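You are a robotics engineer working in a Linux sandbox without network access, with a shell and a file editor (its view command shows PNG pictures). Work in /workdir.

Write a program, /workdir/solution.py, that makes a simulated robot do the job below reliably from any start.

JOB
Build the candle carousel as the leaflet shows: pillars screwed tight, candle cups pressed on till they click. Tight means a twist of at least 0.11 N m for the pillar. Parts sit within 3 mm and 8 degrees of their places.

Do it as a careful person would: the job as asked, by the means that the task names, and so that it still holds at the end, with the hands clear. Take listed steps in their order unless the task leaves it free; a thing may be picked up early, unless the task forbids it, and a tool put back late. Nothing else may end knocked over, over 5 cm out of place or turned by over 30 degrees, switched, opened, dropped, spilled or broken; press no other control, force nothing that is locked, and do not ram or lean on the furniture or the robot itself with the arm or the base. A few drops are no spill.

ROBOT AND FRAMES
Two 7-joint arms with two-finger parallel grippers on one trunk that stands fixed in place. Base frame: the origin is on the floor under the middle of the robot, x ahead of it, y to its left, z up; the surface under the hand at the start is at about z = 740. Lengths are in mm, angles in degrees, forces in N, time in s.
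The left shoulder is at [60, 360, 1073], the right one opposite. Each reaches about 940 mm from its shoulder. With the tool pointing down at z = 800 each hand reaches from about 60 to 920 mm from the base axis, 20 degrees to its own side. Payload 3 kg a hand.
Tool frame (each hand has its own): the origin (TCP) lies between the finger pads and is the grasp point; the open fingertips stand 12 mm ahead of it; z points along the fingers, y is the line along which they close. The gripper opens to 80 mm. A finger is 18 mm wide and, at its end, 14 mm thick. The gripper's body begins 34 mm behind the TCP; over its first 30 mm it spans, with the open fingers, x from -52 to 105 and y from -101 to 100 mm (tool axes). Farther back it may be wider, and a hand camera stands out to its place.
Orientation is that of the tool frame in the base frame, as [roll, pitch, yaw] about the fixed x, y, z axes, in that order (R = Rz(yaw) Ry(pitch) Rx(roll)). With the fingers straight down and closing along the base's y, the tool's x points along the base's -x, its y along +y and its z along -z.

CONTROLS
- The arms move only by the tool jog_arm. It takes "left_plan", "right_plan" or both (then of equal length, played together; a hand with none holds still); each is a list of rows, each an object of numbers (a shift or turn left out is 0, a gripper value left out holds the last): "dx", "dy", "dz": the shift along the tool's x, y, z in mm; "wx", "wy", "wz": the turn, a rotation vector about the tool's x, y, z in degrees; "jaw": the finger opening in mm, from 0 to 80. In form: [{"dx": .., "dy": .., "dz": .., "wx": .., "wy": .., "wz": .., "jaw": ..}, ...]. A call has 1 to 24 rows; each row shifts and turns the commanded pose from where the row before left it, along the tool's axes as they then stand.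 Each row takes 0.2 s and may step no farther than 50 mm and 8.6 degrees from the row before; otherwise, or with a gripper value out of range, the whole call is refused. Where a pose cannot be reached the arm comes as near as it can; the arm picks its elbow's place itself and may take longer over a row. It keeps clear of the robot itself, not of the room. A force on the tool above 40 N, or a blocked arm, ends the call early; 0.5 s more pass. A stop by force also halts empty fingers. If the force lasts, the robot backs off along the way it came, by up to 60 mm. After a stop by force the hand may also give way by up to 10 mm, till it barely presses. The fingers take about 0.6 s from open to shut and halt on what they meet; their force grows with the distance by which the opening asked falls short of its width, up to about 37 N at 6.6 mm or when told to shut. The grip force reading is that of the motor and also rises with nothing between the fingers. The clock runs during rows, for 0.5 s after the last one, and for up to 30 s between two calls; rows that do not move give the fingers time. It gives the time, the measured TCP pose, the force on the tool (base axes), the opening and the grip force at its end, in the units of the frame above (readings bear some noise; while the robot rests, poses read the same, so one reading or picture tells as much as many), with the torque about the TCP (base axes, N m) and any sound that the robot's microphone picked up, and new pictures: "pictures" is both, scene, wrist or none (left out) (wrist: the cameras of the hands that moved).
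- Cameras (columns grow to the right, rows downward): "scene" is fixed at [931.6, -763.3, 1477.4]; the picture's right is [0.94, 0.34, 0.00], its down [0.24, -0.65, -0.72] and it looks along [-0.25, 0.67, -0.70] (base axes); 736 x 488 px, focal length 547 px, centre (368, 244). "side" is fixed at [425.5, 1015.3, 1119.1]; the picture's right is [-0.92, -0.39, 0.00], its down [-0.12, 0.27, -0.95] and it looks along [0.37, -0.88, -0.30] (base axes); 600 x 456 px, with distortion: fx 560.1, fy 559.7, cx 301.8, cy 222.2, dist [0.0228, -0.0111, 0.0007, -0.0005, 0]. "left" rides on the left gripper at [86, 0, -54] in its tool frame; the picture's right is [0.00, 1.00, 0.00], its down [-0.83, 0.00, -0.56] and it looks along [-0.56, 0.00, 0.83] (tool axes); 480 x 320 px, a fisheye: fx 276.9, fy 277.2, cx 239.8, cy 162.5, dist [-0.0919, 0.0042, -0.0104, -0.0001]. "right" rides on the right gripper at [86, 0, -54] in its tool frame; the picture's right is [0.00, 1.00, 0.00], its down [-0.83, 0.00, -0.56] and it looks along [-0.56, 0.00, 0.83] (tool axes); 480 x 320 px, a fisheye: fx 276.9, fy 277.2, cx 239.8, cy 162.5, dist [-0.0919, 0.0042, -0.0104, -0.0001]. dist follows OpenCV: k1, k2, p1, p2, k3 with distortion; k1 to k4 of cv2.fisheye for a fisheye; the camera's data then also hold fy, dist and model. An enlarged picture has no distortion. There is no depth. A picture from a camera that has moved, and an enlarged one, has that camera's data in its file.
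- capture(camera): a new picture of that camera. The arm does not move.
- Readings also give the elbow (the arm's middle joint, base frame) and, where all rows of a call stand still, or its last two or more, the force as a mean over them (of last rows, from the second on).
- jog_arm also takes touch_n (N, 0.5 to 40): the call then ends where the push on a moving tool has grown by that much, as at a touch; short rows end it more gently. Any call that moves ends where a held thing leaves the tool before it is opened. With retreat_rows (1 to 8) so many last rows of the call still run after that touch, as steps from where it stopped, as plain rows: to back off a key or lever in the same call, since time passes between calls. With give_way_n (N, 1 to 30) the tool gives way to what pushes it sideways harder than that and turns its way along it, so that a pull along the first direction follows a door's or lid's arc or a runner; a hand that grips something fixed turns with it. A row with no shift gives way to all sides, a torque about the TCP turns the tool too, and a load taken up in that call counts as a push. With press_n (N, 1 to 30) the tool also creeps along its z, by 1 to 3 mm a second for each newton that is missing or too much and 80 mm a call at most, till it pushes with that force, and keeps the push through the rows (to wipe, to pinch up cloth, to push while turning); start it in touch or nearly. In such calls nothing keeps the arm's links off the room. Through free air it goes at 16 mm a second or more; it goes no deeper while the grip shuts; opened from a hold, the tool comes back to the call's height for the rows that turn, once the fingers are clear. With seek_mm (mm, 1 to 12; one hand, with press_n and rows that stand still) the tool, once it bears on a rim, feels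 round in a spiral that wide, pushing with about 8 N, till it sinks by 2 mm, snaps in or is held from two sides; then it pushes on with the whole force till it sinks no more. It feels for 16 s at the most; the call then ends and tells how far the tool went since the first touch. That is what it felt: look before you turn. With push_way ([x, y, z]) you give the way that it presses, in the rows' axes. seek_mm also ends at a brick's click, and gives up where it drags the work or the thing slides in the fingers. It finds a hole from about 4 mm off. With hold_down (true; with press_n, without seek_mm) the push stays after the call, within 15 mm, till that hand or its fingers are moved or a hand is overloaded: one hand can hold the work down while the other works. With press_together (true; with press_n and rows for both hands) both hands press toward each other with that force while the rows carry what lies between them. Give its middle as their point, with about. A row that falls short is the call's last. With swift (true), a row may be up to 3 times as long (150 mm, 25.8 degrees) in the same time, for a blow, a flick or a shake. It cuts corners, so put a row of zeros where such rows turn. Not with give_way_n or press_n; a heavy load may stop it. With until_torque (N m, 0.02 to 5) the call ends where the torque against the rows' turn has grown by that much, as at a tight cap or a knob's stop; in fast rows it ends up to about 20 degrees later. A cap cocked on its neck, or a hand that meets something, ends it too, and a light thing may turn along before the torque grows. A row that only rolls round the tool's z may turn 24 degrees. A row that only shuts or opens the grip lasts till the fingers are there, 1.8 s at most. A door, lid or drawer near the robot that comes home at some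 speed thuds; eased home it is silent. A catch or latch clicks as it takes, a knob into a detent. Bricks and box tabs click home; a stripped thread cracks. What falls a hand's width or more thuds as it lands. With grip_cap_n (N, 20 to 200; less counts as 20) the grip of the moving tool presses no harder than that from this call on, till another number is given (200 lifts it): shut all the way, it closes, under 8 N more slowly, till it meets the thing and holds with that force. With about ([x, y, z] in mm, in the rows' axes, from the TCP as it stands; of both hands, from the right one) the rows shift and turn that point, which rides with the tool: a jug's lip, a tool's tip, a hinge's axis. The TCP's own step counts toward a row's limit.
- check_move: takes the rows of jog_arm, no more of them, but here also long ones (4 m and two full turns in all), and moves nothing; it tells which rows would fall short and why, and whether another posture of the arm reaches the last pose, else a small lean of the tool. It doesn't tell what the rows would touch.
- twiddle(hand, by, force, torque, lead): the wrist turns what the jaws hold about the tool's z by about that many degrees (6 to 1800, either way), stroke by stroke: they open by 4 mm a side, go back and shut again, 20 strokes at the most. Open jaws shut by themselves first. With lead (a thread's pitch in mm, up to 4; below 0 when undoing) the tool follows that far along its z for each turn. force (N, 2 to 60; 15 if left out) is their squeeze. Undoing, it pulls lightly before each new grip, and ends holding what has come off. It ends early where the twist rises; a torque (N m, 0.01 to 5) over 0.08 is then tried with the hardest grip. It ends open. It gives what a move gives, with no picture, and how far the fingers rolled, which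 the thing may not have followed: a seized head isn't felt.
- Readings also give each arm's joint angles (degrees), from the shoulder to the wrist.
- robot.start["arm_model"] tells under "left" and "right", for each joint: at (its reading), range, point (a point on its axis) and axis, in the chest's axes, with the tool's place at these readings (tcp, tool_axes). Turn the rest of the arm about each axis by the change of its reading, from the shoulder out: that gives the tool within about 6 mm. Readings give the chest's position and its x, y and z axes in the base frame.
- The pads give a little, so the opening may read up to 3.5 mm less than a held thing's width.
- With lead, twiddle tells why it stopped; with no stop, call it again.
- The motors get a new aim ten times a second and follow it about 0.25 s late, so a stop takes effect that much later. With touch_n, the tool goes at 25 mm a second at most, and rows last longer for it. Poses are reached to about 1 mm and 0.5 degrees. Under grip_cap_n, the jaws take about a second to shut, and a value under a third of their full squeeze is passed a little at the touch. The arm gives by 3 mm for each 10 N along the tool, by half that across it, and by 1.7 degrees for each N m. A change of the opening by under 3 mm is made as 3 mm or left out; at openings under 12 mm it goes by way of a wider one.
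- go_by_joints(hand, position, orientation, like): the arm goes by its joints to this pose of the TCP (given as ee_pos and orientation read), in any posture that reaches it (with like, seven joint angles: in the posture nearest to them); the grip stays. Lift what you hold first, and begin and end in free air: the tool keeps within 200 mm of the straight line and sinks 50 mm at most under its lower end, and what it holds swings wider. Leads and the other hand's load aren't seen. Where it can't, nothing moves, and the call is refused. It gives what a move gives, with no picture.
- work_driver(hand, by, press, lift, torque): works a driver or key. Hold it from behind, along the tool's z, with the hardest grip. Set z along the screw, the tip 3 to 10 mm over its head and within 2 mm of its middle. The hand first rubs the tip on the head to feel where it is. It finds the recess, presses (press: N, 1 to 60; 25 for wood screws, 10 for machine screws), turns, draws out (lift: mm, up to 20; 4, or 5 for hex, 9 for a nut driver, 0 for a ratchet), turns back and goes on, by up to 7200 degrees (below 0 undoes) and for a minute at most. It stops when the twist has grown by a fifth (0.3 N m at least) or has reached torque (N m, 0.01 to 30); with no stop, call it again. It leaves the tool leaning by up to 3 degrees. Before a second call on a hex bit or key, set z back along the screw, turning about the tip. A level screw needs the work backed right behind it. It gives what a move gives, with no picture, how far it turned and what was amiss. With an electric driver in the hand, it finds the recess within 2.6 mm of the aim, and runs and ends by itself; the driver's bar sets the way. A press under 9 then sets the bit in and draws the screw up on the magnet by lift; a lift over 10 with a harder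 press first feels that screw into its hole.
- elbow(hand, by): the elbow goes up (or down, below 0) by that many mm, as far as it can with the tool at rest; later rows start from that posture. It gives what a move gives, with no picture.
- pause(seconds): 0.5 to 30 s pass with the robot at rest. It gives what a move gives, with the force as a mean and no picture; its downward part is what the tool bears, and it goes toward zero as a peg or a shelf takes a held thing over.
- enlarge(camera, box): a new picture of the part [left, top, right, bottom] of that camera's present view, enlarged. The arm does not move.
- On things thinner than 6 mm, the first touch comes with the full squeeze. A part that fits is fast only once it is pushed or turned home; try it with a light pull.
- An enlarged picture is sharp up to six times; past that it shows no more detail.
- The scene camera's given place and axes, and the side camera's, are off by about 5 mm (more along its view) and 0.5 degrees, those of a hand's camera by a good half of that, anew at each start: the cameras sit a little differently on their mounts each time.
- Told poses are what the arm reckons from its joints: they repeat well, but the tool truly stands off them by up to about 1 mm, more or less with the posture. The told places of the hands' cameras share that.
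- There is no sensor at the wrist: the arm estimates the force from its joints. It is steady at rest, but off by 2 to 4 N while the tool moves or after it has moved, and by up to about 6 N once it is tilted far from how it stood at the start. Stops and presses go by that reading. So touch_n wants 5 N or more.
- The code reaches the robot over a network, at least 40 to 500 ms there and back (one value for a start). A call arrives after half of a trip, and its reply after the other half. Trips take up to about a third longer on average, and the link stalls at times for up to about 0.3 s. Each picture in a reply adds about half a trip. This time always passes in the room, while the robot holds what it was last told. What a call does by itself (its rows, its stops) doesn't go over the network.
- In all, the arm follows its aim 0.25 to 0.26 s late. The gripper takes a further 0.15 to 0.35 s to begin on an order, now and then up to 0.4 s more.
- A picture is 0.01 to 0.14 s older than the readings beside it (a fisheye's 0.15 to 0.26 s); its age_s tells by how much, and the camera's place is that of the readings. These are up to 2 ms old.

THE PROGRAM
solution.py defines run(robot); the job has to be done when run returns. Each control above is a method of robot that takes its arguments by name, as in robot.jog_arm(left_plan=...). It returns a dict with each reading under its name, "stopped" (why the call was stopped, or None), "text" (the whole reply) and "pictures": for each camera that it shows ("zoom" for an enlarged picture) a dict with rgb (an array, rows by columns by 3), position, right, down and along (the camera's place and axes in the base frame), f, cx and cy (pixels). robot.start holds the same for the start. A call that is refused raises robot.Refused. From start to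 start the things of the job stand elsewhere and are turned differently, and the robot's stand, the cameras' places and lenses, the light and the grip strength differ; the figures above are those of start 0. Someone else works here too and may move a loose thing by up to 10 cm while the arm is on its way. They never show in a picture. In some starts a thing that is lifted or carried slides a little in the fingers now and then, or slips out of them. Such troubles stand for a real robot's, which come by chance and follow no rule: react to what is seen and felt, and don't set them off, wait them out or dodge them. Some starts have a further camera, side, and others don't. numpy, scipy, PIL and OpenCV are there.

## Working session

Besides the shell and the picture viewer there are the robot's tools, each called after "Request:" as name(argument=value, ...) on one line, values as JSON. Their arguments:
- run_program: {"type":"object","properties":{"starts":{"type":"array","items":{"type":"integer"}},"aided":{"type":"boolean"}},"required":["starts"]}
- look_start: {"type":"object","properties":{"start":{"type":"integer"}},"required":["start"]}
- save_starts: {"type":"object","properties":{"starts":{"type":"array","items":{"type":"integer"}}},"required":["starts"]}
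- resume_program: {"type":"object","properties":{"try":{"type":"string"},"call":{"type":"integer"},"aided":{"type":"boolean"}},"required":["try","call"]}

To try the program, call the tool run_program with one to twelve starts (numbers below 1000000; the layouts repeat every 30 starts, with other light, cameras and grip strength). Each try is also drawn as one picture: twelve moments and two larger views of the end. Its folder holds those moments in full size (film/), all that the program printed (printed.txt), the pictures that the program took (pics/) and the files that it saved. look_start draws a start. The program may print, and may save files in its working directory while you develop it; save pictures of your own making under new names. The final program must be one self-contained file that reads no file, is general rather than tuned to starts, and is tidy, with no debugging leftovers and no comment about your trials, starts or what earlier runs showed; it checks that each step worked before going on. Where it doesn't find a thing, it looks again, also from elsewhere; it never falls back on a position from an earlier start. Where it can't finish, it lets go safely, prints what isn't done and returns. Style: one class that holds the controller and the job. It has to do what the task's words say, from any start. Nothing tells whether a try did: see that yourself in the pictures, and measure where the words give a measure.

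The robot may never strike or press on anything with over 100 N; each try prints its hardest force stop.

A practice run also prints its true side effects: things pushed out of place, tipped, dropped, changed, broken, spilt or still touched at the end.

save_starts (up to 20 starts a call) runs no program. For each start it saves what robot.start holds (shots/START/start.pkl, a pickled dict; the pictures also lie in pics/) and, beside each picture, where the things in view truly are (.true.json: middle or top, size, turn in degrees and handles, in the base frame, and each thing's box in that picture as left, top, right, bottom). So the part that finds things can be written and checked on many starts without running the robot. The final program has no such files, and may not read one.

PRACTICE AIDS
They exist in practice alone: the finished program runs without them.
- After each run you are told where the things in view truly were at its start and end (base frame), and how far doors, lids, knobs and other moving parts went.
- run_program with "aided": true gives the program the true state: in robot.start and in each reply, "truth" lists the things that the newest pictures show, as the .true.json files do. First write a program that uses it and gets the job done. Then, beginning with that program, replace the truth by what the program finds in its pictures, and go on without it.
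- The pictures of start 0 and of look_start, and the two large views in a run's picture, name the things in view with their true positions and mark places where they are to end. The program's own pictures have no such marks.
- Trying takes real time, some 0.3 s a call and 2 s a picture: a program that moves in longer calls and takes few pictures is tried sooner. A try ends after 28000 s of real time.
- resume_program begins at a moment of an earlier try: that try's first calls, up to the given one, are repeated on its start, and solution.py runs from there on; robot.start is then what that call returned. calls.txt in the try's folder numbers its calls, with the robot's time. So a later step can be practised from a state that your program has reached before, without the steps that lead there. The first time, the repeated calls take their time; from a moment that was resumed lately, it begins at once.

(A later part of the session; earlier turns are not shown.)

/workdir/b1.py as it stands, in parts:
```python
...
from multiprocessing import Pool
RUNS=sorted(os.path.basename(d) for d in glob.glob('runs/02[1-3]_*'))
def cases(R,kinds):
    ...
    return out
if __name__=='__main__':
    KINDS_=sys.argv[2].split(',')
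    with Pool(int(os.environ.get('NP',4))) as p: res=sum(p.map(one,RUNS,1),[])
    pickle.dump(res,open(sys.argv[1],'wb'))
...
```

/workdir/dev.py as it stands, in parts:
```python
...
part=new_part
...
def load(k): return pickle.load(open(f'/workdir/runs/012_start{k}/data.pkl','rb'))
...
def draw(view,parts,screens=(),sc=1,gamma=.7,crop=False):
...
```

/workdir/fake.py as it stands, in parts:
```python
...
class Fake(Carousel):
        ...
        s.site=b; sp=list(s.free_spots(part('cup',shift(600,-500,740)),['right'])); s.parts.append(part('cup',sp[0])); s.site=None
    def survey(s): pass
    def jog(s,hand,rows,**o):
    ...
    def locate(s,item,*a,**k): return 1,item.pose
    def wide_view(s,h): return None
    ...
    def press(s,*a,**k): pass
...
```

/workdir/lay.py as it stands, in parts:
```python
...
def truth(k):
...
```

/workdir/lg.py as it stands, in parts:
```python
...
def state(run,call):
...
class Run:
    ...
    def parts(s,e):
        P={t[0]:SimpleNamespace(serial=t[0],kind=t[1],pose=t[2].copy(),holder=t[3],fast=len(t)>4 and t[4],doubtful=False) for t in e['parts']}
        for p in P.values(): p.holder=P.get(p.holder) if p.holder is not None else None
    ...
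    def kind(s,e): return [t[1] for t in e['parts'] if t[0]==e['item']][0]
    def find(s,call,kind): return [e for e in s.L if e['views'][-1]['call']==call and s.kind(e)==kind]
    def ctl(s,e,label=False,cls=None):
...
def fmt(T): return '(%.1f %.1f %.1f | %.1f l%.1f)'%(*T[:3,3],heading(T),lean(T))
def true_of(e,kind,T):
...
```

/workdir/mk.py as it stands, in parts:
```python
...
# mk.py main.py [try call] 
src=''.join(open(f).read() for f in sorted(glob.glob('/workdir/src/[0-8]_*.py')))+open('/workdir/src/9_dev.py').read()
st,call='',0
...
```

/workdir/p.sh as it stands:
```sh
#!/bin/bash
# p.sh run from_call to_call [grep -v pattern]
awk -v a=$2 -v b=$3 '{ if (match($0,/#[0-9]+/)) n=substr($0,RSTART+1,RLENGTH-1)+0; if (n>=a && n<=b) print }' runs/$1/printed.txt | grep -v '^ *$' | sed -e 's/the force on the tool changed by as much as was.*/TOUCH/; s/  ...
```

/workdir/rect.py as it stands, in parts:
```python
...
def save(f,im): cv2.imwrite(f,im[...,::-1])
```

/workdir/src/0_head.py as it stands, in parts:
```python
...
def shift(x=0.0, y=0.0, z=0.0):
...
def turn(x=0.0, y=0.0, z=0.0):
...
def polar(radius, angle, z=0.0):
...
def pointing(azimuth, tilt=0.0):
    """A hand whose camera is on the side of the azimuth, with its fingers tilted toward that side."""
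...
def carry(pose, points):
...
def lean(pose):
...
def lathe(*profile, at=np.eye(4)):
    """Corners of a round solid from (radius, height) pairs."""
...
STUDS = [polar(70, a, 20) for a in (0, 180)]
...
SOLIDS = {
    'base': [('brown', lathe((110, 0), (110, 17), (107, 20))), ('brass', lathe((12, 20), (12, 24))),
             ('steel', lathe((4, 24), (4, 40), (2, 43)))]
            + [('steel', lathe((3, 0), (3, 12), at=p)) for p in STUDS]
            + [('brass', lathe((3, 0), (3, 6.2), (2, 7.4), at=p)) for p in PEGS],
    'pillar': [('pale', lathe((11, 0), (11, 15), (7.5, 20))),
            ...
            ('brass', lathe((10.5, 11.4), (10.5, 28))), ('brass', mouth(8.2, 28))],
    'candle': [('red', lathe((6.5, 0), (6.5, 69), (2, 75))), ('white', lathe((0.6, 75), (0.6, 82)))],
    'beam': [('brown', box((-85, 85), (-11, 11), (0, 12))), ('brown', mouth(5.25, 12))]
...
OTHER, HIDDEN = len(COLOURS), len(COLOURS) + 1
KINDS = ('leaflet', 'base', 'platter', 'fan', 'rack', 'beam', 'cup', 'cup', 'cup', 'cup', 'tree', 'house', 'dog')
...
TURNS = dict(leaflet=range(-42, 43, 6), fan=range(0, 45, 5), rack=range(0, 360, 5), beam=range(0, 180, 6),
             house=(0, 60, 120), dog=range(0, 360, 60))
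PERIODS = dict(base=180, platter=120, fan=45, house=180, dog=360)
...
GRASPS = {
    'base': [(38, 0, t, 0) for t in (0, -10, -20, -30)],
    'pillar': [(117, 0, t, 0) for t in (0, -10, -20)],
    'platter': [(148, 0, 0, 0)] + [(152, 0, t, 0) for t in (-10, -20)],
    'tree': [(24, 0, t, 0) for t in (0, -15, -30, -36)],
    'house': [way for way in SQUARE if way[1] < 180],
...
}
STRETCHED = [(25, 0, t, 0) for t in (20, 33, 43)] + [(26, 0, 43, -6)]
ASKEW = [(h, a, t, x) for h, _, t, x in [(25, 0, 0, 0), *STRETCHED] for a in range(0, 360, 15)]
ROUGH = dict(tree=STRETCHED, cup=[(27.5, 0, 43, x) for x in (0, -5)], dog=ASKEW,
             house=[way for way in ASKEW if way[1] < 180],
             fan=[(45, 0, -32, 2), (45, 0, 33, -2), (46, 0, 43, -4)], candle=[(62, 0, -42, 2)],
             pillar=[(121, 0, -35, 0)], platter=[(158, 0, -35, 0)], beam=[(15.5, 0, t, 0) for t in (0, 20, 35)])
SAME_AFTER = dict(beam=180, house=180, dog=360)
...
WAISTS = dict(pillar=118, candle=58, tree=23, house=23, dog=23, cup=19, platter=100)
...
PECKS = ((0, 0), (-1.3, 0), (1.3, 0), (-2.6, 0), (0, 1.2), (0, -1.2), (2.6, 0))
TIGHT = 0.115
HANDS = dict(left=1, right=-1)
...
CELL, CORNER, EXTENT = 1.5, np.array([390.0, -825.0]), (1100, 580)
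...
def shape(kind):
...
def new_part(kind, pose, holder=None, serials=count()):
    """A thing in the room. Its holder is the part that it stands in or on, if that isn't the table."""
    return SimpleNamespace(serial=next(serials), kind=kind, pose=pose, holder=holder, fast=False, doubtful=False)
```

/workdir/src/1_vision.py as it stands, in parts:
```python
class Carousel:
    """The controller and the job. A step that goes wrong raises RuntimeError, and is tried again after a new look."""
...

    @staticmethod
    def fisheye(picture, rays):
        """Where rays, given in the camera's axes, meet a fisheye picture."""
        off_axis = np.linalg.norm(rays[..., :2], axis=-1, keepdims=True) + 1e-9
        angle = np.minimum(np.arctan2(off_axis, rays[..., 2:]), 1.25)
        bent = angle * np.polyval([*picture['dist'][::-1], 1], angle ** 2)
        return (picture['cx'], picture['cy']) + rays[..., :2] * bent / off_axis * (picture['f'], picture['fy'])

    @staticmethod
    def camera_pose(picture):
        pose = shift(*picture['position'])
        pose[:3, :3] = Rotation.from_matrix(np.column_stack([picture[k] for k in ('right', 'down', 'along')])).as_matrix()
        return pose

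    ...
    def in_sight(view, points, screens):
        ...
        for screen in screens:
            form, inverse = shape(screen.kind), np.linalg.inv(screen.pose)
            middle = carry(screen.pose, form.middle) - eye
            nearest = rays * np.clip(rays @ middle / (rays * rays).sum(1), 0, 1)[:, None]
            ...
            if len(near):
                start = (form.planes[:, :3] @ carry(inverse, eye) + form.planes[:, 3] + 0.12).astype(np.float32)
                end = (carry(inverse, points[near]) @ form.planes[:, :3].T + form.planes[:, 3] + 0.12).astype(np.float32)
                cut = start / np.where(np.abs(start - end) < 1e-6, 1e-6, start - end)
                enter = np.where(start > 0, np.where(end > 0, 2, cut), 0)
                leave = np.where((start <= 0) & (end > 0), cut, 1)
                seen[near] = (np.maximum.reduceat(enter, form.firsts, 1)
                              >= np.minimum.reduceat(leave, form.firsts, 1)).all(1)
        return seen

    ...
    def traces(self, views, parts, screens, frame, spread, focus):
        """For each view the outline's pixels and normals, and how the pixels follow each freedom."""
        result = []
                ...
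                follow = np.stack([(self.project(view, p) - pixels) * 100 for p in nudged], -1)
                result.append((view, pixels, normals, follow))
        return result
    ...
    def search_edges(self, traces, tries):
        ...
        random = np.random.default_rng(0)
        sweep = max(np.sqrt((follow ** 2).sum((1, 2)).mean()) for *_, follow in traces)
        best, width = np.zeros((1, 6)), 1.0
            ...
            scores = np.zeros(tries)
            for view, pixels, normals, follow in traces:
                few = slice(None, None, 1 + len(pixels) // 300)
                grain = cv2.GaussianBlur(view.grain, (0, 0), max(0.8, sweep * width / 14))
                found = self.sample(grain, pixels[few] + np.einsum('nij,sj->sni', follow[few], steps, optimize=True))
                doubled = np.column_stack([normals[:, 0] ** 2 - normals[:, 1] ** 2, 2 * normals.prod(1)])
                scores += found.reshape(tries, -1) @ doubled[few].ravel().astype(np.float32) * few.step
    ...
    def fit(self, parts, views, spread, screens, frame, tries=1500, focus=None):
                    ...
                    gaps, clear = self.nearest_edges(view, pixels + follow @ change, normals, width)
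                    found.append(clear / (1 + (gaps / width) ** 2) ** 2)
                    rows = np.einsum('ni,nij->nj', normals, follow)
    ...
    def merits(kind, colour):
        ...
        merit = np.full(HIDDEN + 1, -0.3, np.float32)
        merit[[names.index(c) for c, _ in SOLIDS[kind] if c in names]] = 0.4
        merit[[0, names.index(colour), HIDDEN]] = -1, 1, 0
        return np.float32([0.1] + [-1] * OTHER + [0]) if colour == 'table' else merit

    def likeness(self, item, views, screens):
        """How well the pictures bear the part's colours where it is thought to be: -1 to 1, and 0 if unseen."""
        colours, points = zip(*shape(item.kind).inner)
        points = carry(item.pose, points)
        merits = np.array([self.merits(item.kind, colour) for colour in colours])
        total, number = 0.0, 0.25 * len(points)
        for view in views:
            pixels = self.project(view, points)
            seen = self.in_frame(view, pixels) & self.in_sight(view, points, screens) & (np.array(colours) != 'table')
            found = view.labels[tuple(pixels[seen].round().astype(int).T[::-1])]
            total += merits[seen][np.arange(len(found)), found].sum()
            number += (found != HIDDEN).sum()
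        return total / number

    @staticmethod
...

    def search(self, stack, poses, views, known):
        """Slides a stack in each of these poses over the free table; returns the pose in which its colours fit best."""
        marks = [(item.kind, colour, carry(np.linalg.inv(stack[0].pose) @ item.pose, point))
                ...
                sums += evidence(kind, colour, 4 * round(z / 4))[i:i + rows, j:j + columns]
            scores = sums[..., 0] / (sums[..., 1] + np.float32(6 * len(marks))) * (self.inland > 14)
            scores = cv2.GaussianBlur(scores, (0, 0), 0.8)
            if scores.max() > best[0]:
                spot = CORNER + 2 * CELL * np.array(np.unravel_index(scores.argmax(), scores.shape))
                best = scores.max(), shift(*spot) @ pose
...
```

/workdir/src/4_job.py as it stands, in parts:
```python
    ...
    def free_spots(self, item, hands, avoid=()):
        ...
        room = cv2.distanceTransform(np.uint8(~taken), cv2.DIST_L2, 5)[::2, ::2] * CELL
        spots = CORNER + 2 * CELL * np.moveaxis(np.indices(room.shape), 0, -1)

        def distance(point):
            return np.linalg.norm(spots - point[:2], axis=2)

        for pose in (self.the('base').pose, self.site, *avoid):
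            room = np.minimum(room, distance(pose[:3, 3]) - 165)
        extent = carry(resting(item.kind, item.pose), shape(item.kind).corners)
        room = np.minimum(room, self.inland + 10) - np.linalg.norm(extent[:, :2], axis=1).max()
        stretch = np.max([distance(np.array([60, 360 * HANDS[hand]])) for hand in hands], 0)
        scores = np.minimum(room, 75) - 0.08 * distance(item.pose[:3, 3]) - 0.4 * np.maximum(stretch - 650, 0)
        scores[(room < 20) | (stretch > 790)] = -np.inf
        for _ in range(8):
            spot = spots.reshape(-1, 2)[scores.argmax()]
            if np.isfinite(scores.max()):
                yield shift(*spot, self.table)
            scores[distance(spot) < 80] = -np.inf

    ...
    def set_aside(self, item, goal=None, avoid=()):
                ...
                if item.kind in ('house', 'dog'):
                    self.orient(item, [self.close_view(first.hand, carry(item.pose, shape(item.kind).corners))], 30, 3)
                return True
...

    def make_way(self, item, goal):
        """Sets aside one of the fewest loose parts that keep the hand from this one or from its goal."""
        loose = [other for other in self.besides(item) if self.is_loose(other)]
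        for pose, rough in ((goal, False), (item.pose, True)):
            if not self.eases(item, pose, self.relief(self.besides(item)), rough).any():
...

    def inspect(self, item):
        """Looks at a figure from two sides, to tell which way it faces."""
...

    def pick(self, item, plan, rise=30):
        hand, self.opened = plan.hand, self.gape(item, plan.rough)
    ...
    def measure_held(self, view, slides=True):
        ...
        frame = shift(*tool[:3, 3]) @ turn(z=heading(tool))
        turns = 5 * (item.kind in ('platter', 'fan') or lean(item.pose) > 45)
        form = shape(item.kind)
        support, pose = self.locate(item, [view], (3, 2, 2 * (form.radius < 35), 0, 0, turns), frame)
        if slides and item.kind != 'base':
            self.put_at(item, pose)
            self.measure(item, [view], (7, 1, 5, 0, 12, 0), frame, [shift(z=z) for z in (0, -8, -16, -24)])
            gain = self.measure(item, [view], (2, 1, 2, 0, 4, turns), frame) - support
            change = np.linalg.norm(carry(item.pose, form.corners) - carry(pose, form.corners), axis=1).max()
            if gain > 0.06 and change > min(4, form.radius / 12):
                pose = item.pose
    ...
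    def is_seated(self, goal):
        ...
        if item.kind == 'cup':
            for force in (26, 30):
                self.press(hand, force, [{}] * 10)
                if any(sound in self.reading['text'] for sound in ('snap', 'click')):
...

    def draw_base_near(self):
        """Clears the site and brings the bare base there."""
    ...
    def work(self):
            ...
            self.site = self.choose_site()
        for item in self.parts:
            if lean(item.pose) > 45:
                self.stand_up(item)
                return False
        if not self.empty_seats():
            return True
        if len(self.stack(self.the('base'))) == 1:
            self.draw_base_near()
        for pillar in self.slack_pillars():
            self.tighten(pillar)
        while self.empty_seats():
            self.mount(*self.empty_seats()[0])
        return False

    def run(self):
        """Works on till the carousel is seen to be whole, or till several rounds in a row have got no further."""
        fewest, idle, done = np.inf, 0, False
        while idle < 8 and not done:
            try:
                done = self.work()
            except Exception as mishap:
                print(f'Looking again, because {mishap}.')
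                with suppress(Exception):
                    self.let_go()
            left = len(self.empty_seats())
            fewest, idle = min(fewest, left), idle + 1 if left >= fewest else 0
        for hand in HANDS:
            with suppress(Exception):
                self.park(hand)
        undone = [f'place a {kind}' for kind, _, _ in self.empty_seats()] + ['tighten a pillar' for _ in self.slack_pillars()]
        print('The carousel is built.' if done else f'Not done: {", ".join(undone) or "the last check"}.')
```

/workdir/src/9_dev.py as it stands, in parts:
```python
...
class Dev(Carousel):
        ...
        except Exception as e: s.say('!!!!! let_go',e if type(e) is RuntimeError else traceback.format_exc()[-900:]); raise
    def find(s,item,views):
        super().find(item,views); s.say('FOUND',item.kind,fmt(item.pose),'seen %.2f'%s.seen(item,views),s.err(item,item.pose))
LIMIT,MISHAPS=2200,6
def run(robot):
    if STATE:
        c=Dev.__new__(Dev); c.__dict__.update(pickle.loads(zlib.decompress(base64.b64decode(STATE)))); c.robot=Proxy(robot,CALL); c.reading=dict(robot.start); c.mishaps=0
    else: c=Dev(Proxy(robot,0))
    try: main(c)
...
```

```bash
cd /workdir && cp -r src src_bak3 && cat sub.py && python3 - <<'E'
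from sub import sub
sub('1_vision.py',
'''        """For each view the outline's pixels and normals, and how the pixels follow each freedom."""''',
'''        """For each view the outline's pixels and normals, how the pixels follow each freedom, and their weights.

        Edges that run in a rare direction weigh more, so that a long part's sides don't outvote its ends.
        """''',
'''                result.append((view, pixels, normals, follow))''',
'''                weights = ((normals @ normals[::4].T) ** 8 + 0.02).mean(1) ** -WP
                result.append((view, pixels, normals, follow, weights / weights.mean()))''',
'''for *_, follow in traces)''','''for *_, follow, _ in traces)''',
'''            for view, pixels, normals, follow in traces:
                few''','''            for view, pixels, normals, follow, weights in traces:
                few''',
'''2 * normals.prod(1)])''','''2 * normals.prod(1)]) * weights[:, None]''',
'''                for view, pixels, normals, follow in traces:
                    gaps''','''                for view, pixels, normals, follow, weights in traces:
                    gaps''',
'''found.append(clear / (1''','''found.append(weights * clear / (1''')
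sub('0_head.py','TIGHT = 0.115','import os\nWP, SIDE = float(os.environ.get("WP", 0.6)), float(os.environ.get("SIDE", 1.5))\nTIGHT = 0.115')
sub('4_job.py',
'''        turns = 5 * (item.kind in ('platter', 'fan') or lean(item.pose) > 45)
        form = shape(item.kind)
        support, pose = self.locate(item, [view], (3, 2, 2 * (form.radius < 35), 0, 0, turns), frame)''',
'''        form = shape(item.kind)
        turns = 5 if item.kind in ('platter', 'fan') or lean(item.pose) > 45 else SIDE * (item.kind == 'beam')
        sway = SIDE * (item.kind in ('candle', 'pillar'))
        support, pose = self.locate(item, [view], (3, 2, 2 * (form.radius < 35), sway, 0, turns), frame)''',
'''(2, 1, 2, 0, 4, turns), frame) - support''','''(2, 1, 2, sway / 2, 4, turns), frame) - support''')
E
sed -i "s#glob.glob('runs/02\[1-3\]_\*')#glob.glob('runs/02[2-3]_*')#; s/os.environ.get('NP',4)/os.environ.get('NP',2)/" b1.py
cat > b1s.py <<'E'
import pickle,sys,numpy as np
for f in sys.argv[2:]:
    res=[x for x in pickle.load(open(f,'rb')) if int(x[0])>150]; print('==',f)
    for k in sys.argv[1].split(','):
        r=[x for x in res if x[2]==k]; a=np.array([x[4:] for x in r])
        if not len(r): continue
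        e=np.c_[a[:,:3],a[:,3]-a[:,4]]; ok=a[:,4]<=2
        bad=[x for x,y,o in zip(r,e,ok) if o and (abs(y[:3]-np.median(e,0)[:3]).max()>3.5 or abs(y[3])>2.5)]
        print(k,ok.sum(),'med',np.median(e[ok],0).round(1),'sd',e[ok].std(0).round(2),'bad',len(bad),' '.join('%s#%d(%.0f %.0f %.0f l%.0f/%d)'%(x[0],x[1],*x[4:]) for x in bad[:9]))
E
export OMP_NUM_THREADS=1 OPENBLAS_NUM_THREADS=1; time python3 b1.py /tmp/h1.pkl candle,beam,pillar,cup,tree,house,dog,fan >/dev/null; python3 b1s.py candle,beam,pillar,cup,tree,house,dog,fan /tmp/h0.pkl /tmp/h1.pkl
```

```text
def sub(p,*pairs):
    p='/workdir/src/'+p; s=open(p).read()
    for a,b in zip(pairs[::2],pairs[1::2]):
        assert s.count(a)==1,(p,a,s.count(a)); s=s.replace(a,b)
    open(p,'w').write(s)
== /tmp/h0.pkl
candle 159 med [-1.4  0.  -0.   0.1] sd [1.48 0.95 0.63 1.16] bad 11 152#477(-3 1 0 l5/1) 156#489(-4 0 -1 l6/1) 158#446(-5 2 -0 l0/0) 160#377(-2 1 1 l4/0) 163#375(-2 1 -1 l3/0) 168#430(-6 2 1 l8/1) 168#479(-4 -1 -2 l4/1) 169#201(-4 0 -2 l4/1) 175#536(-4 1 -2 l4/1)
beam 61 med [ 0.1  0.2 -0.   0.1] sd [1.93 0.57 0.44 0.39] bad 9 159#494(-6 0 -0 l2/0) 159#500(-5 0 -1 l0/1) 159#502(-6 0 -1 l0/1) 159#516(-4 0 -0 l2/2) 159#518(-4 1 0 l0/1) 159#526(-4 0 0 l0/1) 159#532(-4 0 -1 l0/1) 159#534(-4 0 -0 l0/0) 159#542(-4 1 -1 l0/0)
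pillar 96 med [0.  0.3 0.1 0.1] sd [1.24 1.11 0.37 0.43] bad 2 164#45(-4 -1 0 l0/0) 164#49(-4 -2 0 l0/0)
cup 159 med [-0.7  0.2 -0.1  0.1] sd [1.42 1.07 0.74 1.07] bad 9 154#402(2 -1 1 l3/0) 154#449(1 2 1 l3/0) 156#391(-2 0 1 l3/0) 159#359(2 0 -0 l3/0) 166#305(1 1 1 l3/0) 166#329(2 -0 0 l3/0) 169#365(1 1 0 l3/0) 171#391(-4 -1 -0 l0/0) 175#450(1 1 -0 l3/0)
tree 58 med [-1.1 -0.   0.4  0.1] sd [1.34 0.78 0.75 0.44] bad 0 
house 63 med [-0.8  0.1  0.4  0. ] sd [1.11 1.06 0.83 0.86] bad 2 154#202(3 2 2 l4/0) 166#228(1 0 -0 l3/0)
dog 54 med [-1.8 -0.  -0.6 -0.8] sd [1.55 1.03 1.48 0.85] bad 4 154#265(2 -2 1 l0/1) 158#262(-5 1 -0 l0/2) 169#326(-2 1 -7 l0/0) 169#330(-3 0 -8 l0/0)
fan 44 med [ 0.8 -0.2 -0.   0.1] sd [0.83 0.57 0.36 0.24] bad 0 
== /tmp/h1.pkl
candle 159 med [-1.3  0.1 -0.   0.2] sd [1.16 0.95 0.45 0.68] bad 5 158#443(-5 1 -0 l0/0) 158#446(-5 2 -0 l1/0) 160#377(-2 1 1 l4/0) 172#484(-1 -0 1 l4/0) 177#475(-2 1 2 l4/1)
beam 61 med [ 0.3  0.2 -0.   0.1] sd [0.74 0.58 0.39 0.36] bad 0 
pillar 96 med [0.  0.2 0.1 0.2] sd [1.24 1.04 0.37 0.32] bad 2 164#45(-4 -0 1 l0/0) 164#49(-4 -2 0 l0/0)
cup 159 med [-0.5  0.2 -0.   0.1] sd [1.4  1.07 0.77 1.26] bad 8 154#402(2 -1 1 l3/0) 154#449(1 2 1 l3/0) 156#394(-6 -1 -4 l5/0) 158#282(0 -1 -0 l3/0) 166#305(1 1 1 l3/0) 171#317(-1 -0 1 l3/0) 171#391(-4 -1 -0 l0/0) 175#476(1 1 -0 l3/0)
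tree 58 med [-1.  -0.   0.4  0.1] sd [1.29 0.77 0.75 0.44] bad 0 
house 63 med [-0.8  0.1  0.3  0. ] sd [1.01 1.05 0.8  0.64] bad 0 
dog 54 med [-1.5 -0.1 -0.6 -0.8] sd [1.51 1.05 1.42 0.86] bad 3 154#265(2 -2 1 l0/1) 169#326(-2 1 -7 l1/0) 169#330(-2 0 -7 l0/0)
fan 44 med [ 0.8 -0.2 -0.   0.1] sd [0.79 0.57 0.36 0.24] bad 0 
real	4m31.515s
user	8m32.944s
sys	0m7.907s
```

```bash
cd /workdir && cat > b2.py <<'E'
from lg import *
from b1 import cases
ims=[]
class K(Carousel):
    def locate(s,item,views,*a,**k):
        q,T=super().locate(item,views,*a,**k); print('  q%.2f'%q,fmt(T),end=''); s.tr.append(T); return q,T
for a in sys.argv[1:]:
    n,call=a.split('#'); R=Run(glob.glob(f'runs/02?_start{n}')[-1][5:])
    for e,sl in cases(R,list(GRASPS)):
        if e['views'][-1]['call']==int(call):
            c,item,V=R.ctl(e,cls=K); c.tr=[]; print(a,fmt(item.pose),end=''); c.measure_held(V[0],sl); print(' ->',fmt(item.pose),true_of(e,item.kind,item.pose)['centre'])
            for T in (c.tr[0],c.tr[-1]):
                im=draw(V[0],[part(item.kind,T)],crop=True); ims.append(cv2.resize(im,None,fx=700/im.shape[0],fy=700/im.shape[0],interpolation=cv2.INTER_NEAREST))
Image.fromarray(np.hstack([i[:700] if len(i)>=700 else np.pad(i,((0,700-len(i)),(0,0),(0,0))) for i in ims])).save('/tmp/a.png')
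E
python3 b2.py 160#377 172#484 177#475 158#443
```

```text
160#377 (738.5 -100.7 824.6 | 37.0 l0.1)  q0.46 (739.7 -101.3 824.6 | 37.0 l0.2)  q0.62 (739.5 -103.1 825.6 | 36.9 l3.9)  q0.63 (739.4 -103.2 825.6 | 36.9 l4.2) -> (739.4 -103.2 825.6 | 36.9 l4.2) [738.0, -102.0, 863.0]
172#484 (797.8 -295.9 777.3 | -90.2 l0.0)  q0.45 (797.8 -295.2 777.3 | -90.2 l0.2)  q0.65 (797.1 -296.4 778.2 | -90.2 l3.3)  q0.64 (797.0 -296.4 778.2 | -90.2 l3.5) -> (797.0 -296.4 778.2 | -90.2 l3.5) [798.0, -296.0, 815.0]
177#475 (712.7 48.1 824.4 | -80.4 l0.2)  q0.46 (712.7 47.8 824.4 | -80.4 l0.8)  q0.61 (710.8 50.1 826.7 | -80.5 l3.9)  q0.61 (710.8 50.1 826.7 | -80.5 l4.0) -> (710.8 50.1 826.7 | -80.5 l4.0) [711.0, 50.0, 863.0]
158#443 (798.7 -283.1 778.0 | -92.4 l0.0)  q0.45 (800.2 -280.6 778.0 | -92.4 l0.4)  q0.51 (798.7 -282.8 778.3 | -92.4 l1.4)  q0.55 (798.6 -282.8 778.4 | -92.4 l1.3) -> (800.2 -280.6 778.0 | -92.4 l0.4) [797.0, -285.0, 816.0]
```

View /tmp/a.png

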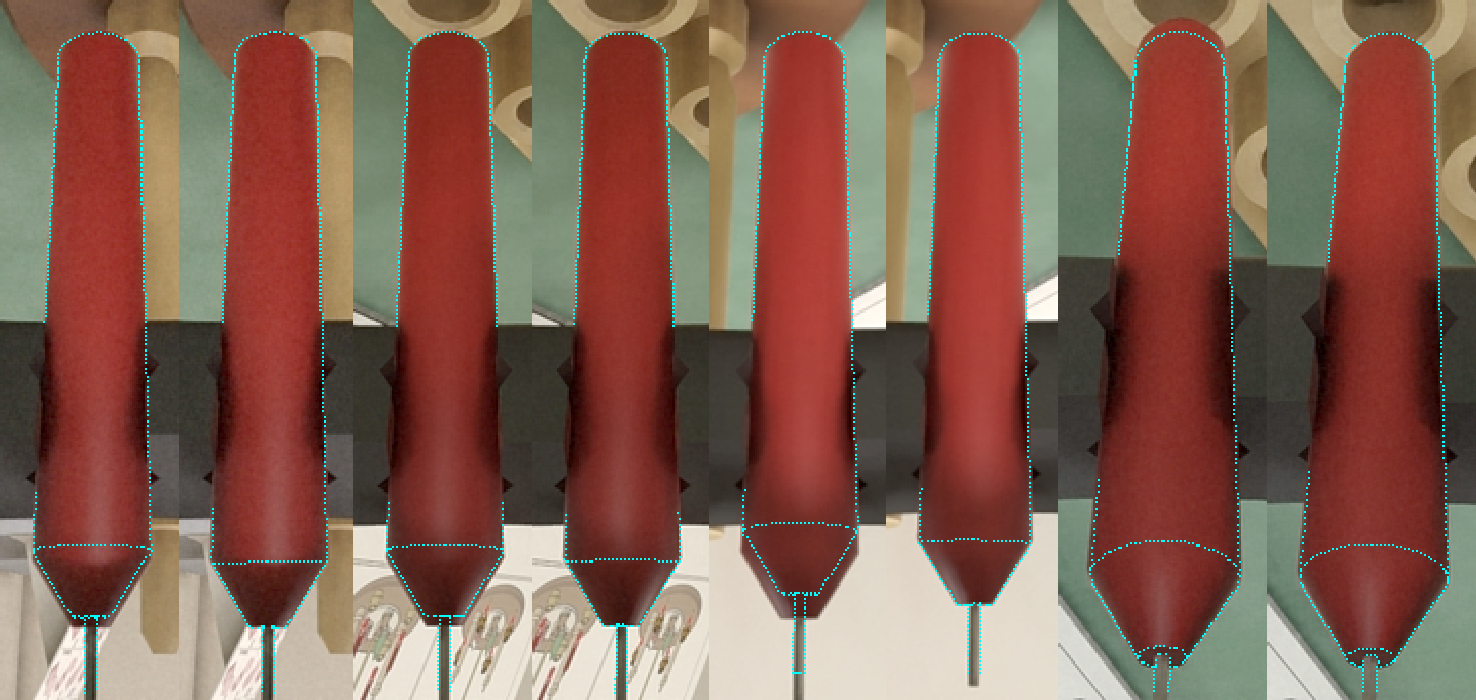

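```bash
cd /workdir && python3 - <<'E'
from sub import sub
sub('0_head.py',"(6.5, 69), (2, 75))), ('white', lathe((0.6, 75), (0.6, 82)))","(6.5, 70), (2, 76))), ('white', lathe((0.6, 76), (0.6, 83)))")
sub('4_job.py',"(3, 2, 2 * (form.radius < 35), sway, 0, turns)","(3, 2, 2 if form.radius < 35 else slides, sway, 0, turns)",
"if gain > 0.06 and change > min(4, form.radius / 12):","if gain > 0.06 and change > 3.5:")
E
export OMP_NUM_THREADS=1 OPENBLAS_NUM_THREADS=1; time python3 b1.py /tmp/h2.pkl candle,beam,pillar,cup,house,fan >/dev/null; python3 b1s.py candle,beam,pillar,cup,house,fan /tmp/h2.pkl
```

```text
== /tmp/h2.pkl
candle 159 med [-1.3  0.1 -0.3  0.2] sd [0.96 0.94 0.6  0.45] bad 0 
beam 61 med [ 0.2  0.2 -0.2  0.1] sd [0.61 0.58 0.45 0.39] bad 0 
pillar 96 med [0.1 0.2 0.1 0.2] sd [1.02 1.04 0.49 0.32] bad 0 
cup 159 med [-0.7  0.3 -0.1  0. ] sd [1.41 1.06 0.78 0.79] bad 2 156#394(-6 -1 -4 l5/0) 171#391(-4 -1 -0 l0/0)
house 63 med [-0.8  0.1  0.3  0. ] sd [1.08 1.05 0.83 0.55] bad 0 
fan 44 med [ 0.4 -0.1 -0.6  0.1] sd [0.6  0.59 0.54 0.24] bad 0 
real	3m37.445s
user	6m59.198s
sys	0m4.090s
```

```bash
cd /workdir && W=170 ./p.sh 023_start175 420 441 'glide\|fit [lbrf]' | head -30; python3 - <<'E'
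from sub import sub
sub('1_vision.py',
'''    @staticmethod
    def in_sight(view, points, screens):
        """Which points the camera sees past the given parts."""
''','''    @staticmethod
    def entries(item, eye, points):
        """For each point and each solid of the part: how far along the way from the eye it is entered, if at all."""
        form, inverse = shape(item.kind), np.linalg.inv(item.pose)
        start, end = (np.float32(carry(inverse, p) @ form.planes[:, :3].T + form.planes[:, 3] + 0.12) for p in (eye, points))
        cut = start / np.where(np.abs(start - end) < 1e-6, 1e-6, start - end)
        enter = np.maximum.reduceat(np.where(start > 0, np.where(end > 0, 2, cut), 0), form.firsts, 1)
        leave = np.minimum.reduceat(np.where((start <= 0) & (end > 0), cut, 1), form.firsts, 1)
        return np.where(enter < leave, enter, np.inf)

    def in_sight(self, view, points, screens):
        """Which points the camera sees past the given parts."""
''',
'''            form, inverse = shape(screen.kind), np.linalg.inv(screen.pose)
''','''            form = shape(screen.kind)
''',
'''                start = (form.planes[:, :3] @ carry(inverse, eye) + form.planes[:, 3] + 0.12).astype(np.float32)
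                end = (carry(inverse, points[near]) @ form.planes[:, :3].T + form.planes[:, 3] + 0.12).astype(np.float32)
                cut = start / np.where(np.abs(start - end) < 1e-6, 1e-6, start - end)
                enter = np.where(start > 0, np.where(end > 0, 2, cut), 0)
                leave = np.where((start <= 0) & (end > 0), cut, 1)
                seen[near] = (np.maximum.reduceat(enter, form.firsts, 1)
                              >= np.minimum.reduceat(leave, form.firsts, 1)).all(1)
''','''                seen[near] = np.isinf(self.entries(screen, eye, points[near])).all(1)
''',
'''        colours, points = zip(*shape(item.kind).inner)
        points = carry(item.pose, points)
        merits = np.array([self.merits(item.kind, colour) for colour in colours])
        total, number = 0.0, 0.25 * len(points)
        for view in views:
            pixels = self.project(view, points)
            seen = self.in_frame(view, pixels) & self.in_sight(view, points, screens) & (np.array(colours) != 'table')
            found = view.labels[tuple(pixels[seen].round().astype(int).T[::-1])]
            total += merits[seen][np.arange(len(found)), found].sum()
            number += (found != HIDDEN).sum()
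        return total / number
''','''        points = carry(item.pose, [point for colour, point in shape(item.kind).inner if colour != 'table'])
        merits = np.array([self.merits(item.kind, colour) for colour, _ in SOLIDS[item.kind]])
        total, number = 0.0, 0.25 * len(points)
        for view in views:
            seen = points[self.in_frame(view, self.project(view, points)) & self.in_sight(view, points, screens)]
            found = view.labels[tuple(self.project(view, seen).round().astype(int).T[::-1])]
            total += merits[self.entries(item, view.camera[:3, 3], seen).argmin(1), found].sum()
            number += (found != HIDDEN).sum()
        return total / number
''',
'''        merit[[0, names.index(colour), HIDDEN]] = -1, 1, 0
''','''        merit[[0, names.index(colour) if colour in names else OTHER, HIDDEN]] = -1, 1, 0
''',
'''merit[[names.index(c) for c, _ in SOLIDS[kind] if c in names]] = 0.4''','''merit[[names.index(c) for c, _ in SOLIDS[kind] if c in names]] = OWN''')
sub('0_head.py','TIGHT = 0.115','OWN = float(os.environ.get("OWN", 0.4))\nTIGHT = 0.115')
E
cat > b3.py <<'E'
# first-survey benchmark
from lg import *
from multiprocessing import Pool
RUNS=sorted(os.path.basename(d) for d in glob.glob('runs/02[1-3]_*'))
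class K(Carousel):
    def orient(s,*a): return 1
    def close_view(s,*a): return None
    def measure(s,item,*a,**k): s.q=super().measure(item,*a,**k); return s.q
def one(run):
    R=Run(run); e=[e for e in R.L if len(e['views'])==4][0]; c,_,V=R.ctl(e,True,K); c.surveys=0; c.find_table(V); out=[]
    from lay import truth
    T=truth(int(run[-3:])%30)
    for p in c.parts: p.doubtful=not p.holder
    for p in c.parts:
        if p.holder: continue
        if not sys.argv[2:] or p.kind in sys.argv[2].split(',') or True:
            try: c.find(p,V); ok=1
            except RuntimeError: ok=0
            p.doubtful=False; t=true_of(dict(truth=T),p.kind,p.pose); d=np.linalg.norm(t['centre'][:2]-p.pose[:2,3]) if t else 0
            out.append((run[-3:],p.kind,ok,c.seen(p,V),c.q,d if d<60 or p.kind!='cup' else 0))
    return out
if __name__=='__main__':
    with Pool(2) as p: res=sum(p.map(one,RUNS,1),[])
    for k in dict.fromkeys(KINDS):
        r=[x for x in res if x[1]==k]; a=np.array([x[2:] for x in r]); w=r[np.argmin(a[:,1]+a[:,2])]; f=r[np.argmax(a[:,3])]
        print('%-8s fails %d seen med %.2f min %.2f q med %.2f min %.2f worst sum %.2f (%s) err med %.1f max %.1f (%s)'%(k,(a[:,0]==0).sum(),np.median(a[:,1]),a[:,1].min(),np.median(a[:,2]),a[:,2].min(),w[3]+w[4],w[0],np.median(a[:,3]),f[5],f[0]))
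E
export OMP_NUM_THREADS=1 OPENBLAS_NUM_THREADS=1; time python3 b3.py x
```

```text
#420 t965 ===== cup cpu 146
#420 t965 PICK cup right score 18.1 az -150 tilt -10 (756.2 -510.6 740.0 | -0.1 l0.0)
#425 t977 fit cup W q0.56 (756.0 -511.9 740.0 | -0.1 l0.0) d [-0.1 -1.3 0. ] err -1.0 -0.9 0.0
 #428 right {} [756.4, -511.9, 797.4] F [-1.0, 2.4, -1.4] Mz -0.24 w 0.0 row 5: the held thing left the tool; the commanded pose is now the measured one ['stopped in row 
#428 t984 !!!!! the right hand was stopped on its way: stopped in row 5: the held thing left the tool; the commanded pose is now the measured one
#428 t984 ===== mishap cpu 149
Looking again, because the right hand was stopped on its way: stopped in row 5: the held thing left the tool; the commanded pose is now the measured one.
#431 t987 ===== work cpu 149
#441 t1018 fit cup W q0.28 (758.2 -513.0 740.0 | -0.1 l0.0) d [ 2.2 -1.2 0. ] err -0.8 -0.0 0.0
#441 t1018 fit cup W q0.38 (761.2 -513.5 740.0 | 0.2 l0.0) d [ 2.2 -0.5 0. ] err 2.2 -0.5 0.0
#441 t1018 fit cup W q0.19 (751.7 -509.2 757.5 | 164.1 l105.0) d [5.7 0.3 0. ] err 5.7 0.1 -0.1
#441 t1018 fit cup W q0.32 (761.0 -512.2 768.0 | -179.9 l180.0) d [2. 0.8 0. ] err 2.0 0.8 0.0
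#441 t1018 FOUND cup (758.2 -513.0 740.0 | -0.1 l0.0) seen 0.84 err -0.8 -0.0 -0.0
#441 t1018 fit cup W q0.58 (613.8 -536.9 740.0 | -44.9 l0.0) d [-1.6 -0.2 0. ] err -1.2 0.1 0.0
#441 t1018 ===== cup cpu 158
#441 t1018 PICK cup right score 18.1 az -150 tilt -10 (758.2 -513.0 740.0 | -0.1 l0.0)
leaflet  fails 0 seen med 0.68 min 0.58 q med 0.39 min 0.23 worst sum 0.92 (132) err med 0.0 max 0.0 (120)
base     fails 0 seen med 0.92 min 0.92 q med 0.27 min 0.20 worst sum 1.12 (174) err med 1.3 max 2.7 (121)
platter  fails 0 seen med 0.91 min 0.83 q med 0.29 min 0.18 worst sum 1.09 (121) err med 1.1 max 2.9 (152)
fan      fails 0 seen med 0.83 min 0.70 q med 0.49 min 0.34 worst sum 1.08 (174) err med 1.5 max 4.5 (127)
rack     fails 0 seen med 0.70 min 0.54 q med 0.32 min 0.25 worst sum 0.87 (174) err med 0.0 max 0.0 (120)
beam     fails 0 seen med 0.75 min 0.57 q med 0.46 min 0.27 worst sum 0.85 (171) err med 1.2 max 4.2 (127)
cup      fails 0 seen med 0.86 min 0.69 q med 0.33 min 0.18 worst sum 0.94 (166) err med 1.2 max 57.4 (143)
tree     fails 0 seen med 0.75 min 0.63 q med 0.30 min 0.20 worst sum 0.89 (132) err med 1.6 max 3.6 (132)
house    fails 0 seen med 0.60 min 0.26 q med 0.19 min 0.07 worst sum 0.40 (159) err med 2.9 max 10.0 (159)
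dog      fails 0 seen med 0.63 min 0.50 q med 0.17 min 0.12 worst sum 0.65 (152) err med 2.6 max 6.2 (154)
real	3m59.458s
user	7m32.086s
sys	0m10.559s
```

```bash
cd /workdir && cat > b4.py <<'E'
from lg import *
from multiprocessing import Pool
from lay import truth
RUNS=sorted(os.path.basename(d) for d in glob.glob('runs/02[1-3]_*'))
class K(Carousel):
    def orient(s,*a): return 1
    def close_view(s,*a): return None
    def measure(s,item,*a,**k): s.s0=item.pose; s.q=super().measure(item,*a,**k); return s.q
    @staticmethod
    def merits(kind,colour):
        m=Carousel.merits(kind,colour)
        if colour!='table':
            m[m==np.float32(.4)]=K.own
            if K.brown and colour=='red': m[3]=.7
        return m
def one(run):
    R=Run(run); e=[e for e in R.L if len(e['views'])==4 and R.kind(e)=='house'][0]; out=[]; T=truth(int(run[-3:])%30)
    for K.own,K.brown in ((.4,0),(.4,1),(.7,1),(.9,1)):
        c,_,V=R.ctl(e,True,K); c.surveys=0; c.find_table(V)
        for k in ('house','dog'): c.the(k).doubtful=True
        for k in ('house','dog'):
            p=c.the(k)
            try: c.find(p,V)
            except RuntimeError: pass
            p.doubtful=False; t=true_of(dict(truth=T),p.kind,p.pose)
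            out.append((run[-3:],(k,K.own,K.brown),c.seen(p,V),c.q,np.linalg.norm(t['centre'][:2]-p.pose[:2,3]),np.linalg.norm(t['centre'][:2]-c.s0[:2,3])))
    return out
if __name__=='__main__':
    with Pool(2) as p: res=sum(p.map(one,RUNS,1),[])
    for k in sorted({x[1] for x in res}):
        a=np.array([x[2:] for x in res if x[1]==k]); print(k,'seen,q,err,searcherr med',np.median(a,0).round(2),'min',a[:,:2].min(0).round(2),'max',a[:,2:].max(0).round(1))
E
export OMP_NUM_THREADS=1 OPENBLAS_NUM_THREADS=1; time python3 b4.py
```

```text
('dog', 0.4, 0) seen,q,err,searcherr med [0.63 0.17 2.62 2.24] min [0.5  0.12] max [6.2 3.6]
('dog', 0.4, 1) seen,q,err,searcherr med [0.64 0.17 2.62 2.24] min [0.51 0.12] max [6.2 3.6]
('dog', 0.7, 1) seen,q,err,searcherr med [0.69 0.18 2.55 2.53] min [0.54 0.12] max [7.2 4.1]
('dog', 0.9, 1) seen,q,err,searcherr med [0.73 0.17 2.62 2.53] min [0.57 0.11] max [7.2 4.1]
('house', 0.4, 0) seen,q,err,searcherr med [0.6  0.19 2.87 2.24] min [0.26 0.07] max [10.   5.1]
('house', 0.4, 1) seen,q,err,searcherr med [0.69 0.25 2.22 2.24] min [0.53 0.12] max [5.7 4.5]
('house', 0.7, 1) seen,q,err,searcherr med [0.71 0.21 2.51 2.24] min [0.29 0.07] max [10.   3.6]
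('house', 0.9, 1) seen,q,err,searcherr med [0.73 0.21 2.31 2.24] min [0.31 0.07] max [10.   3.6]
real	2m8.270s
user	3m55.479s
sys	0m10.426s
```

```bash
cd /workdir && python3 - <<'E'
from sub import sub
sub('0_head.py','import os\nWP, SIDE = float(os.environ.get("WP", 0.6)), float(os.environ.get("SIDE", 1.5))\n','','OWN = float(os.environ.get("OWN", 0.4))\n','',
"STRETCHED = [(25, 0, t, 0) for t in (20, 33, 43)] + [(26, 0, 43, -6)]","STRETCHED = [(25, 0, t, 0) for t in (20, 33, 43)] + [(26, 0, 43, x) for x in (-5, -9)]",
"cup=[(27.5, 0, 43, x) for x in (0, -5)]","cup=[(27.5, 0, 43, x) for x in (0, -5, -9)]",
"(46, 0, 43, -4)]","(46, 0, 43, -4), (46, 0, 43, -8)]",
"holder=holder, fast=False, doubtful=False)","holder=holder,\n                           fast=False, doubtful=False, shaken=False)")
sub('1_vision.py','** -WP','** -0.6','''in names]] = OWN
''','''in names]] = 0.4
        if colour == 'red':
            merit[names.index('brown')] = 0.6
''',
'''    def search(self, stack, poses, views, known):
        """Slides a stack in each of these poses over the free table; returns the pose in which its colours fit best."""''',
'''    def search(self, stack, poses, views, known, region):
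        """Slides a stack in each of these poses over a region; returns the pose in which its colours fit best."""''',
"* (self.inland > 14)","* region")
sub('4_job.py',"else SIDE * (item.kind == 'beam')","else 1.5 * (item.kind == 'beam')","sway = SIDE *","sway = 1.5 *")
s=open('/workdir/src/3_move.py').read()
a=s.index("        for item in self.parts:\n            item.doubtful |=")
s=s[:a]+'''        for item in self.parts:
            item.doubtful |= not item.holder and self.seen(item, views) < 0.25
        for item in sorted(self.parts, key=lambda item: item.holder is not None):
            if not item.fast and (item.doubtful or item.holder and self.seen(item, views) < -0.05):
                item.shaken = item.kind in WAISTS and item.pose[2, 3] > 0 and len(self.stack(item)) == 1
                self.find(item, views)
                if item.kind in PERIODS and not item.holder and lean(item.pose) < 45:
                    view = self.close_view('left' if item.pose[1, 3] > 0 else 'right', corners_of(item))
                    self.orient(item, [view], 180 if len(self.stack(item)) == 1 else 18)
            elif not item.holder:
                self.measure(item, views, (5, 5, 0, 0, 0, 4))
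            item.doubtful = False
        for item in self.parts:
            if item.shaken and not item.holder:
                self.inspect(item)
            item.shaken = False

    @staticmethod
    def distances(point):
        """How far each spot of the table's map is from a point."""
        rows, columns = np.indices((EXTENT[1] // 2, EXTENT[0] // 2)) * 2 * CELL
        return np.hypot(CORNER[0] + rows - point[0], CORNER[1] + columns - point[1])

    def find(self, item, views, within=np.inf):
        """Searches the table for a part, within so far of where it was. One that was shaken may have fallen over."""
        stack, before, small = self.stack(item), item.pose, shape(item.kind).radius < 35
        known = self.besides(*stack, *(upper for other in self.parts if other.doubtful for upper in self.stack(other)))
        region = (self.inland > 14) & (self.distances(corners_of(item).mean(0)) < within)
        families = [[turn(z=angle) for angle in TURNS.get(item.kind, range(0, 360, 6) if len(stack) > 1 else (0,))]]
        families += fallen_poses(item.kind) if item.shaken else []
        poses = [self.search(stack, shift(z=self.table) @ np.array(family), views, known, region) for family in families]
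        options, off = [], 5 if small else 25 if item.kind == 'leaflet' else 7
        for pose in [before, *poses]:
            self.put_at(item, pose)
            faces = small and not item.holder and (item.kind in SAME_AFTER or 45 < lean(pose) < 150)
            starts = [turn(z=angle) for angle in range(0, 360, 15 if faces else 360)]
            support = self.measure(item, views, (off, off, 0, 0, 0, 8), starts=starts)
            options.append((self.seen(item, views) + support + 0.05 * (pose is before), item.pose, pose is before))
        score, pose, stayed = max(options, key=lambda option: option[0])
        self.put_at(item, before if score <= 0.5 or stayed and item.holder else pose)
        if score <= 0.5:
            item.doubtful = True
            raise RuntimeError(f'the {item.kind} is not to be seen')
        item.holder = item.holder if stayed else None

    def inspect(self, item):
        """Looks at a part from two sides, from near by, to tell how it stands or lies and which way it faces."""
        ways, spot = list(product(HANDS, (60, 110, 170))), shift(*corners_of(item).mean(0)[:2], self.table)
        height = max(125, corners_of(item)[:, 2].max() - self.table + 30)
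        tools = np.array([[spot @ polar(back, angle, height) @ pointing(angle, -10) for angle in range(0, 360, 15)]
                          for _, back in ways])
        maps = self.relief(self.parts)
        eases = np.array([self.ease(hand, row, 60, maps) * (1 - back / 400) for (hand, back), row in zip(ways, tools)])
        both = np.minimum(eases, np.roll(eases, -4, 1)) + 0.01 * eases
        k, first = np.unravel_index(both.argmax(), both.shape)
        hand, wide, close = ways[k][0], [], []
        self.use(hand)
        for turn_of_view in [index % 24 for index in (first, first + 4) if eases[k, index % 24]]:
            self.travel(hand, tools[k, turn_of_view])
            wide.append(self.wide_view(hand))
            self.find(item, wide, 130)
            close.append(self.close_view(hand, corners_of(item)))
        if lean(item.pose) > 45:
            self.measure(item, wide + close, (3, 3, 8, 8, 8, 6))
        elif item.kind in PERIODS and self.orient(item, close) < 0.15:
            item.doubtful = True
            raise RuntimeError(f'the {item.kind} does not look as it should')
'''
open('/workdir/src/3_move.py','w').write(s)
s=open('/workdir/src/4_job.py').read()
a=s.index("    def inspect(self, item):"); b=s.index("    def pick(self, item")
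s=s[:a]+s[b:]
s=s.replace("carry(item.pose, shape(item.kind).corners)","corners_of(item)")
open('/workdir/src/4_job.py','w').write(s)
sub('0_head.py','''class Carousel:''','''def corners_of(item):
    return carry(item.pose, shape(item.kind).corners)


class Carousel:''')
sub('4_job.py','''        spots = CORNER + 2 * CELL * np.moveaxis(np.indices(room.shape), 0, -1)

        def distance(point):
            return np.linalg.norm(spots - point[:2], axis=2)

        for pose in (self.the('base').pose, self.site, *avoid):
            room = np.minimum(room, distance(pose[:3, 3]) - 165)''','''        for pose in (self.the('base').pose, self.site, *avoid):
            room = np.minimum(room, self.distances(pose[:3, 3]) - 165)''',
"np.max([distance(np.array([60, 360 * HANDS[hand]])) for hand in hands], 0)","np.max([self.distances((60, 360 * HANDS[hand])) for hand in hands], 0)",
"0.08 * distance(item.pose[:3, 3])","0.08 * self.distances(item.pose[:3, 3])",
"spot = spots.reshape(-1, 2)[scores.argmax()]","spot = CORNER + 2 * CELL * np.array(np.unravel_index(scores.argmax(), scores.shape))",
"scores[distance(spot) < 80]","scores[self.distances(spot) < 80]",
"for force in (26, 30):\n                self.press(hand, force, [{}] * 10)","for force in (14, 20, 26, 30):\n                self.press(hand, force, [{}] * 8)",
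'''    def make_way(self, item, goal):''','''    def make_way(self, item, goal=None):''',
"for pose, rough in ((goal, False), (item.pose, True)):","for pose, rough in ((goal, False), (item.pose, True))[goal is None:]:",
'''    def draw_base_near(self):''','''    def gather(self):
        """Fetches nearer each part that the hands will no longer get to once the pillars and the platter stand."""
        towers = [new_part('pillar', self.site @ turn(z=angle) @ seat) for angle in (-25, 0, 10) for seat in STUDS]
        towers.append(new_part('platter', self.site @ shift(z=24)))
        maps = self.relief(towers + [item for item in self.parts if item.kind in ('leaflet', 'rack')])
        for item in self.parts:
            if self.is_loose(item) and not item.holder and not self.eases(item, item.pose, maps).any():
                for _ in range(4):
                    if self.set_aside(item) or not self.make_way(item):
                        break

    def draw_base_near(self):''',
'''            self.draw_base_near()
''','''            self.gather()
            self.draw_base_near()
''')
sub('9_dev.py','''    def find(s,item,views):
        super().find(item,views); s.say('FOUND',item.kind,fmt(item.pose),'seen %.2f'%s.seen(item,views),s.err(item,item.pose))''','''    def find(s,item,views,*a):
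        super().find(item,views,*a); s.say('FOUND',item.kind,fmt(item.pose),'seen %.2f'%s.seen(item,views),s.err(item,item.pose))
    def gather(s): s.snapshot('gather'); return super().gather()''',
"c.mishaps=0\n","c.mishaps=0; [p.__dict__.setdefault('shaken',False) for p in c.parts]\n")
E
sed -i "s/doubtful=False) for t/doubtful=False,shaken=False) for t/" lg.py
sed -i "s/    def survey(s): pass/    def survey(s): pass\n    def find(s,*a): pass/" fake.py
cat > v7.py <<'E'
# would gather fire? uses real logged states at 'base'
from lg import *
import re
for d in sorted(glob.glob('runs/02[1-3]_*')):
    run=d[5:]; n=[int(m) for m in re.findall(r'#(\d+) t\d+ ===== base',open(d+'/printed.txt').read())][0]
    c=state(run,n); out=[]
    c.set_aside=lambda item: out.append((item.kind,np.round(item.pose[:2,3]),c.eases(item,item.pose,c.relief(c.besides(item))).max().round(1))) or True
    c.gather()
    if out: print(run,np.round(c.site[:2,3]),out)
E
export OMP_NUM_THREADS=1 OPENBLAS_NUM_THREADS=1; time python3 v7.py
```

```text
Traceback (most recent call last):
  File "<stdin>", line 94, in <module>
  File "/workdir/sub.py", line 4, in sub
    assert s.count(a)==1,(p,a,s.count(a)); s=s.replace(a,b)
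           ^^^^^^^^^^^^^
AssertionError: ('/workdir/src/0_head.py', 'class Carousel:', 0)
Traceback (most recent call last):
  File "/workdir/v7.py", line 8, in <module>
    c.gather()
    ^^^^^^^^
AttributeError: 'Carousel' object has no attribute 'gather'

real	0m1.489s
user	0m1.171s
sys	0m0.223s
```

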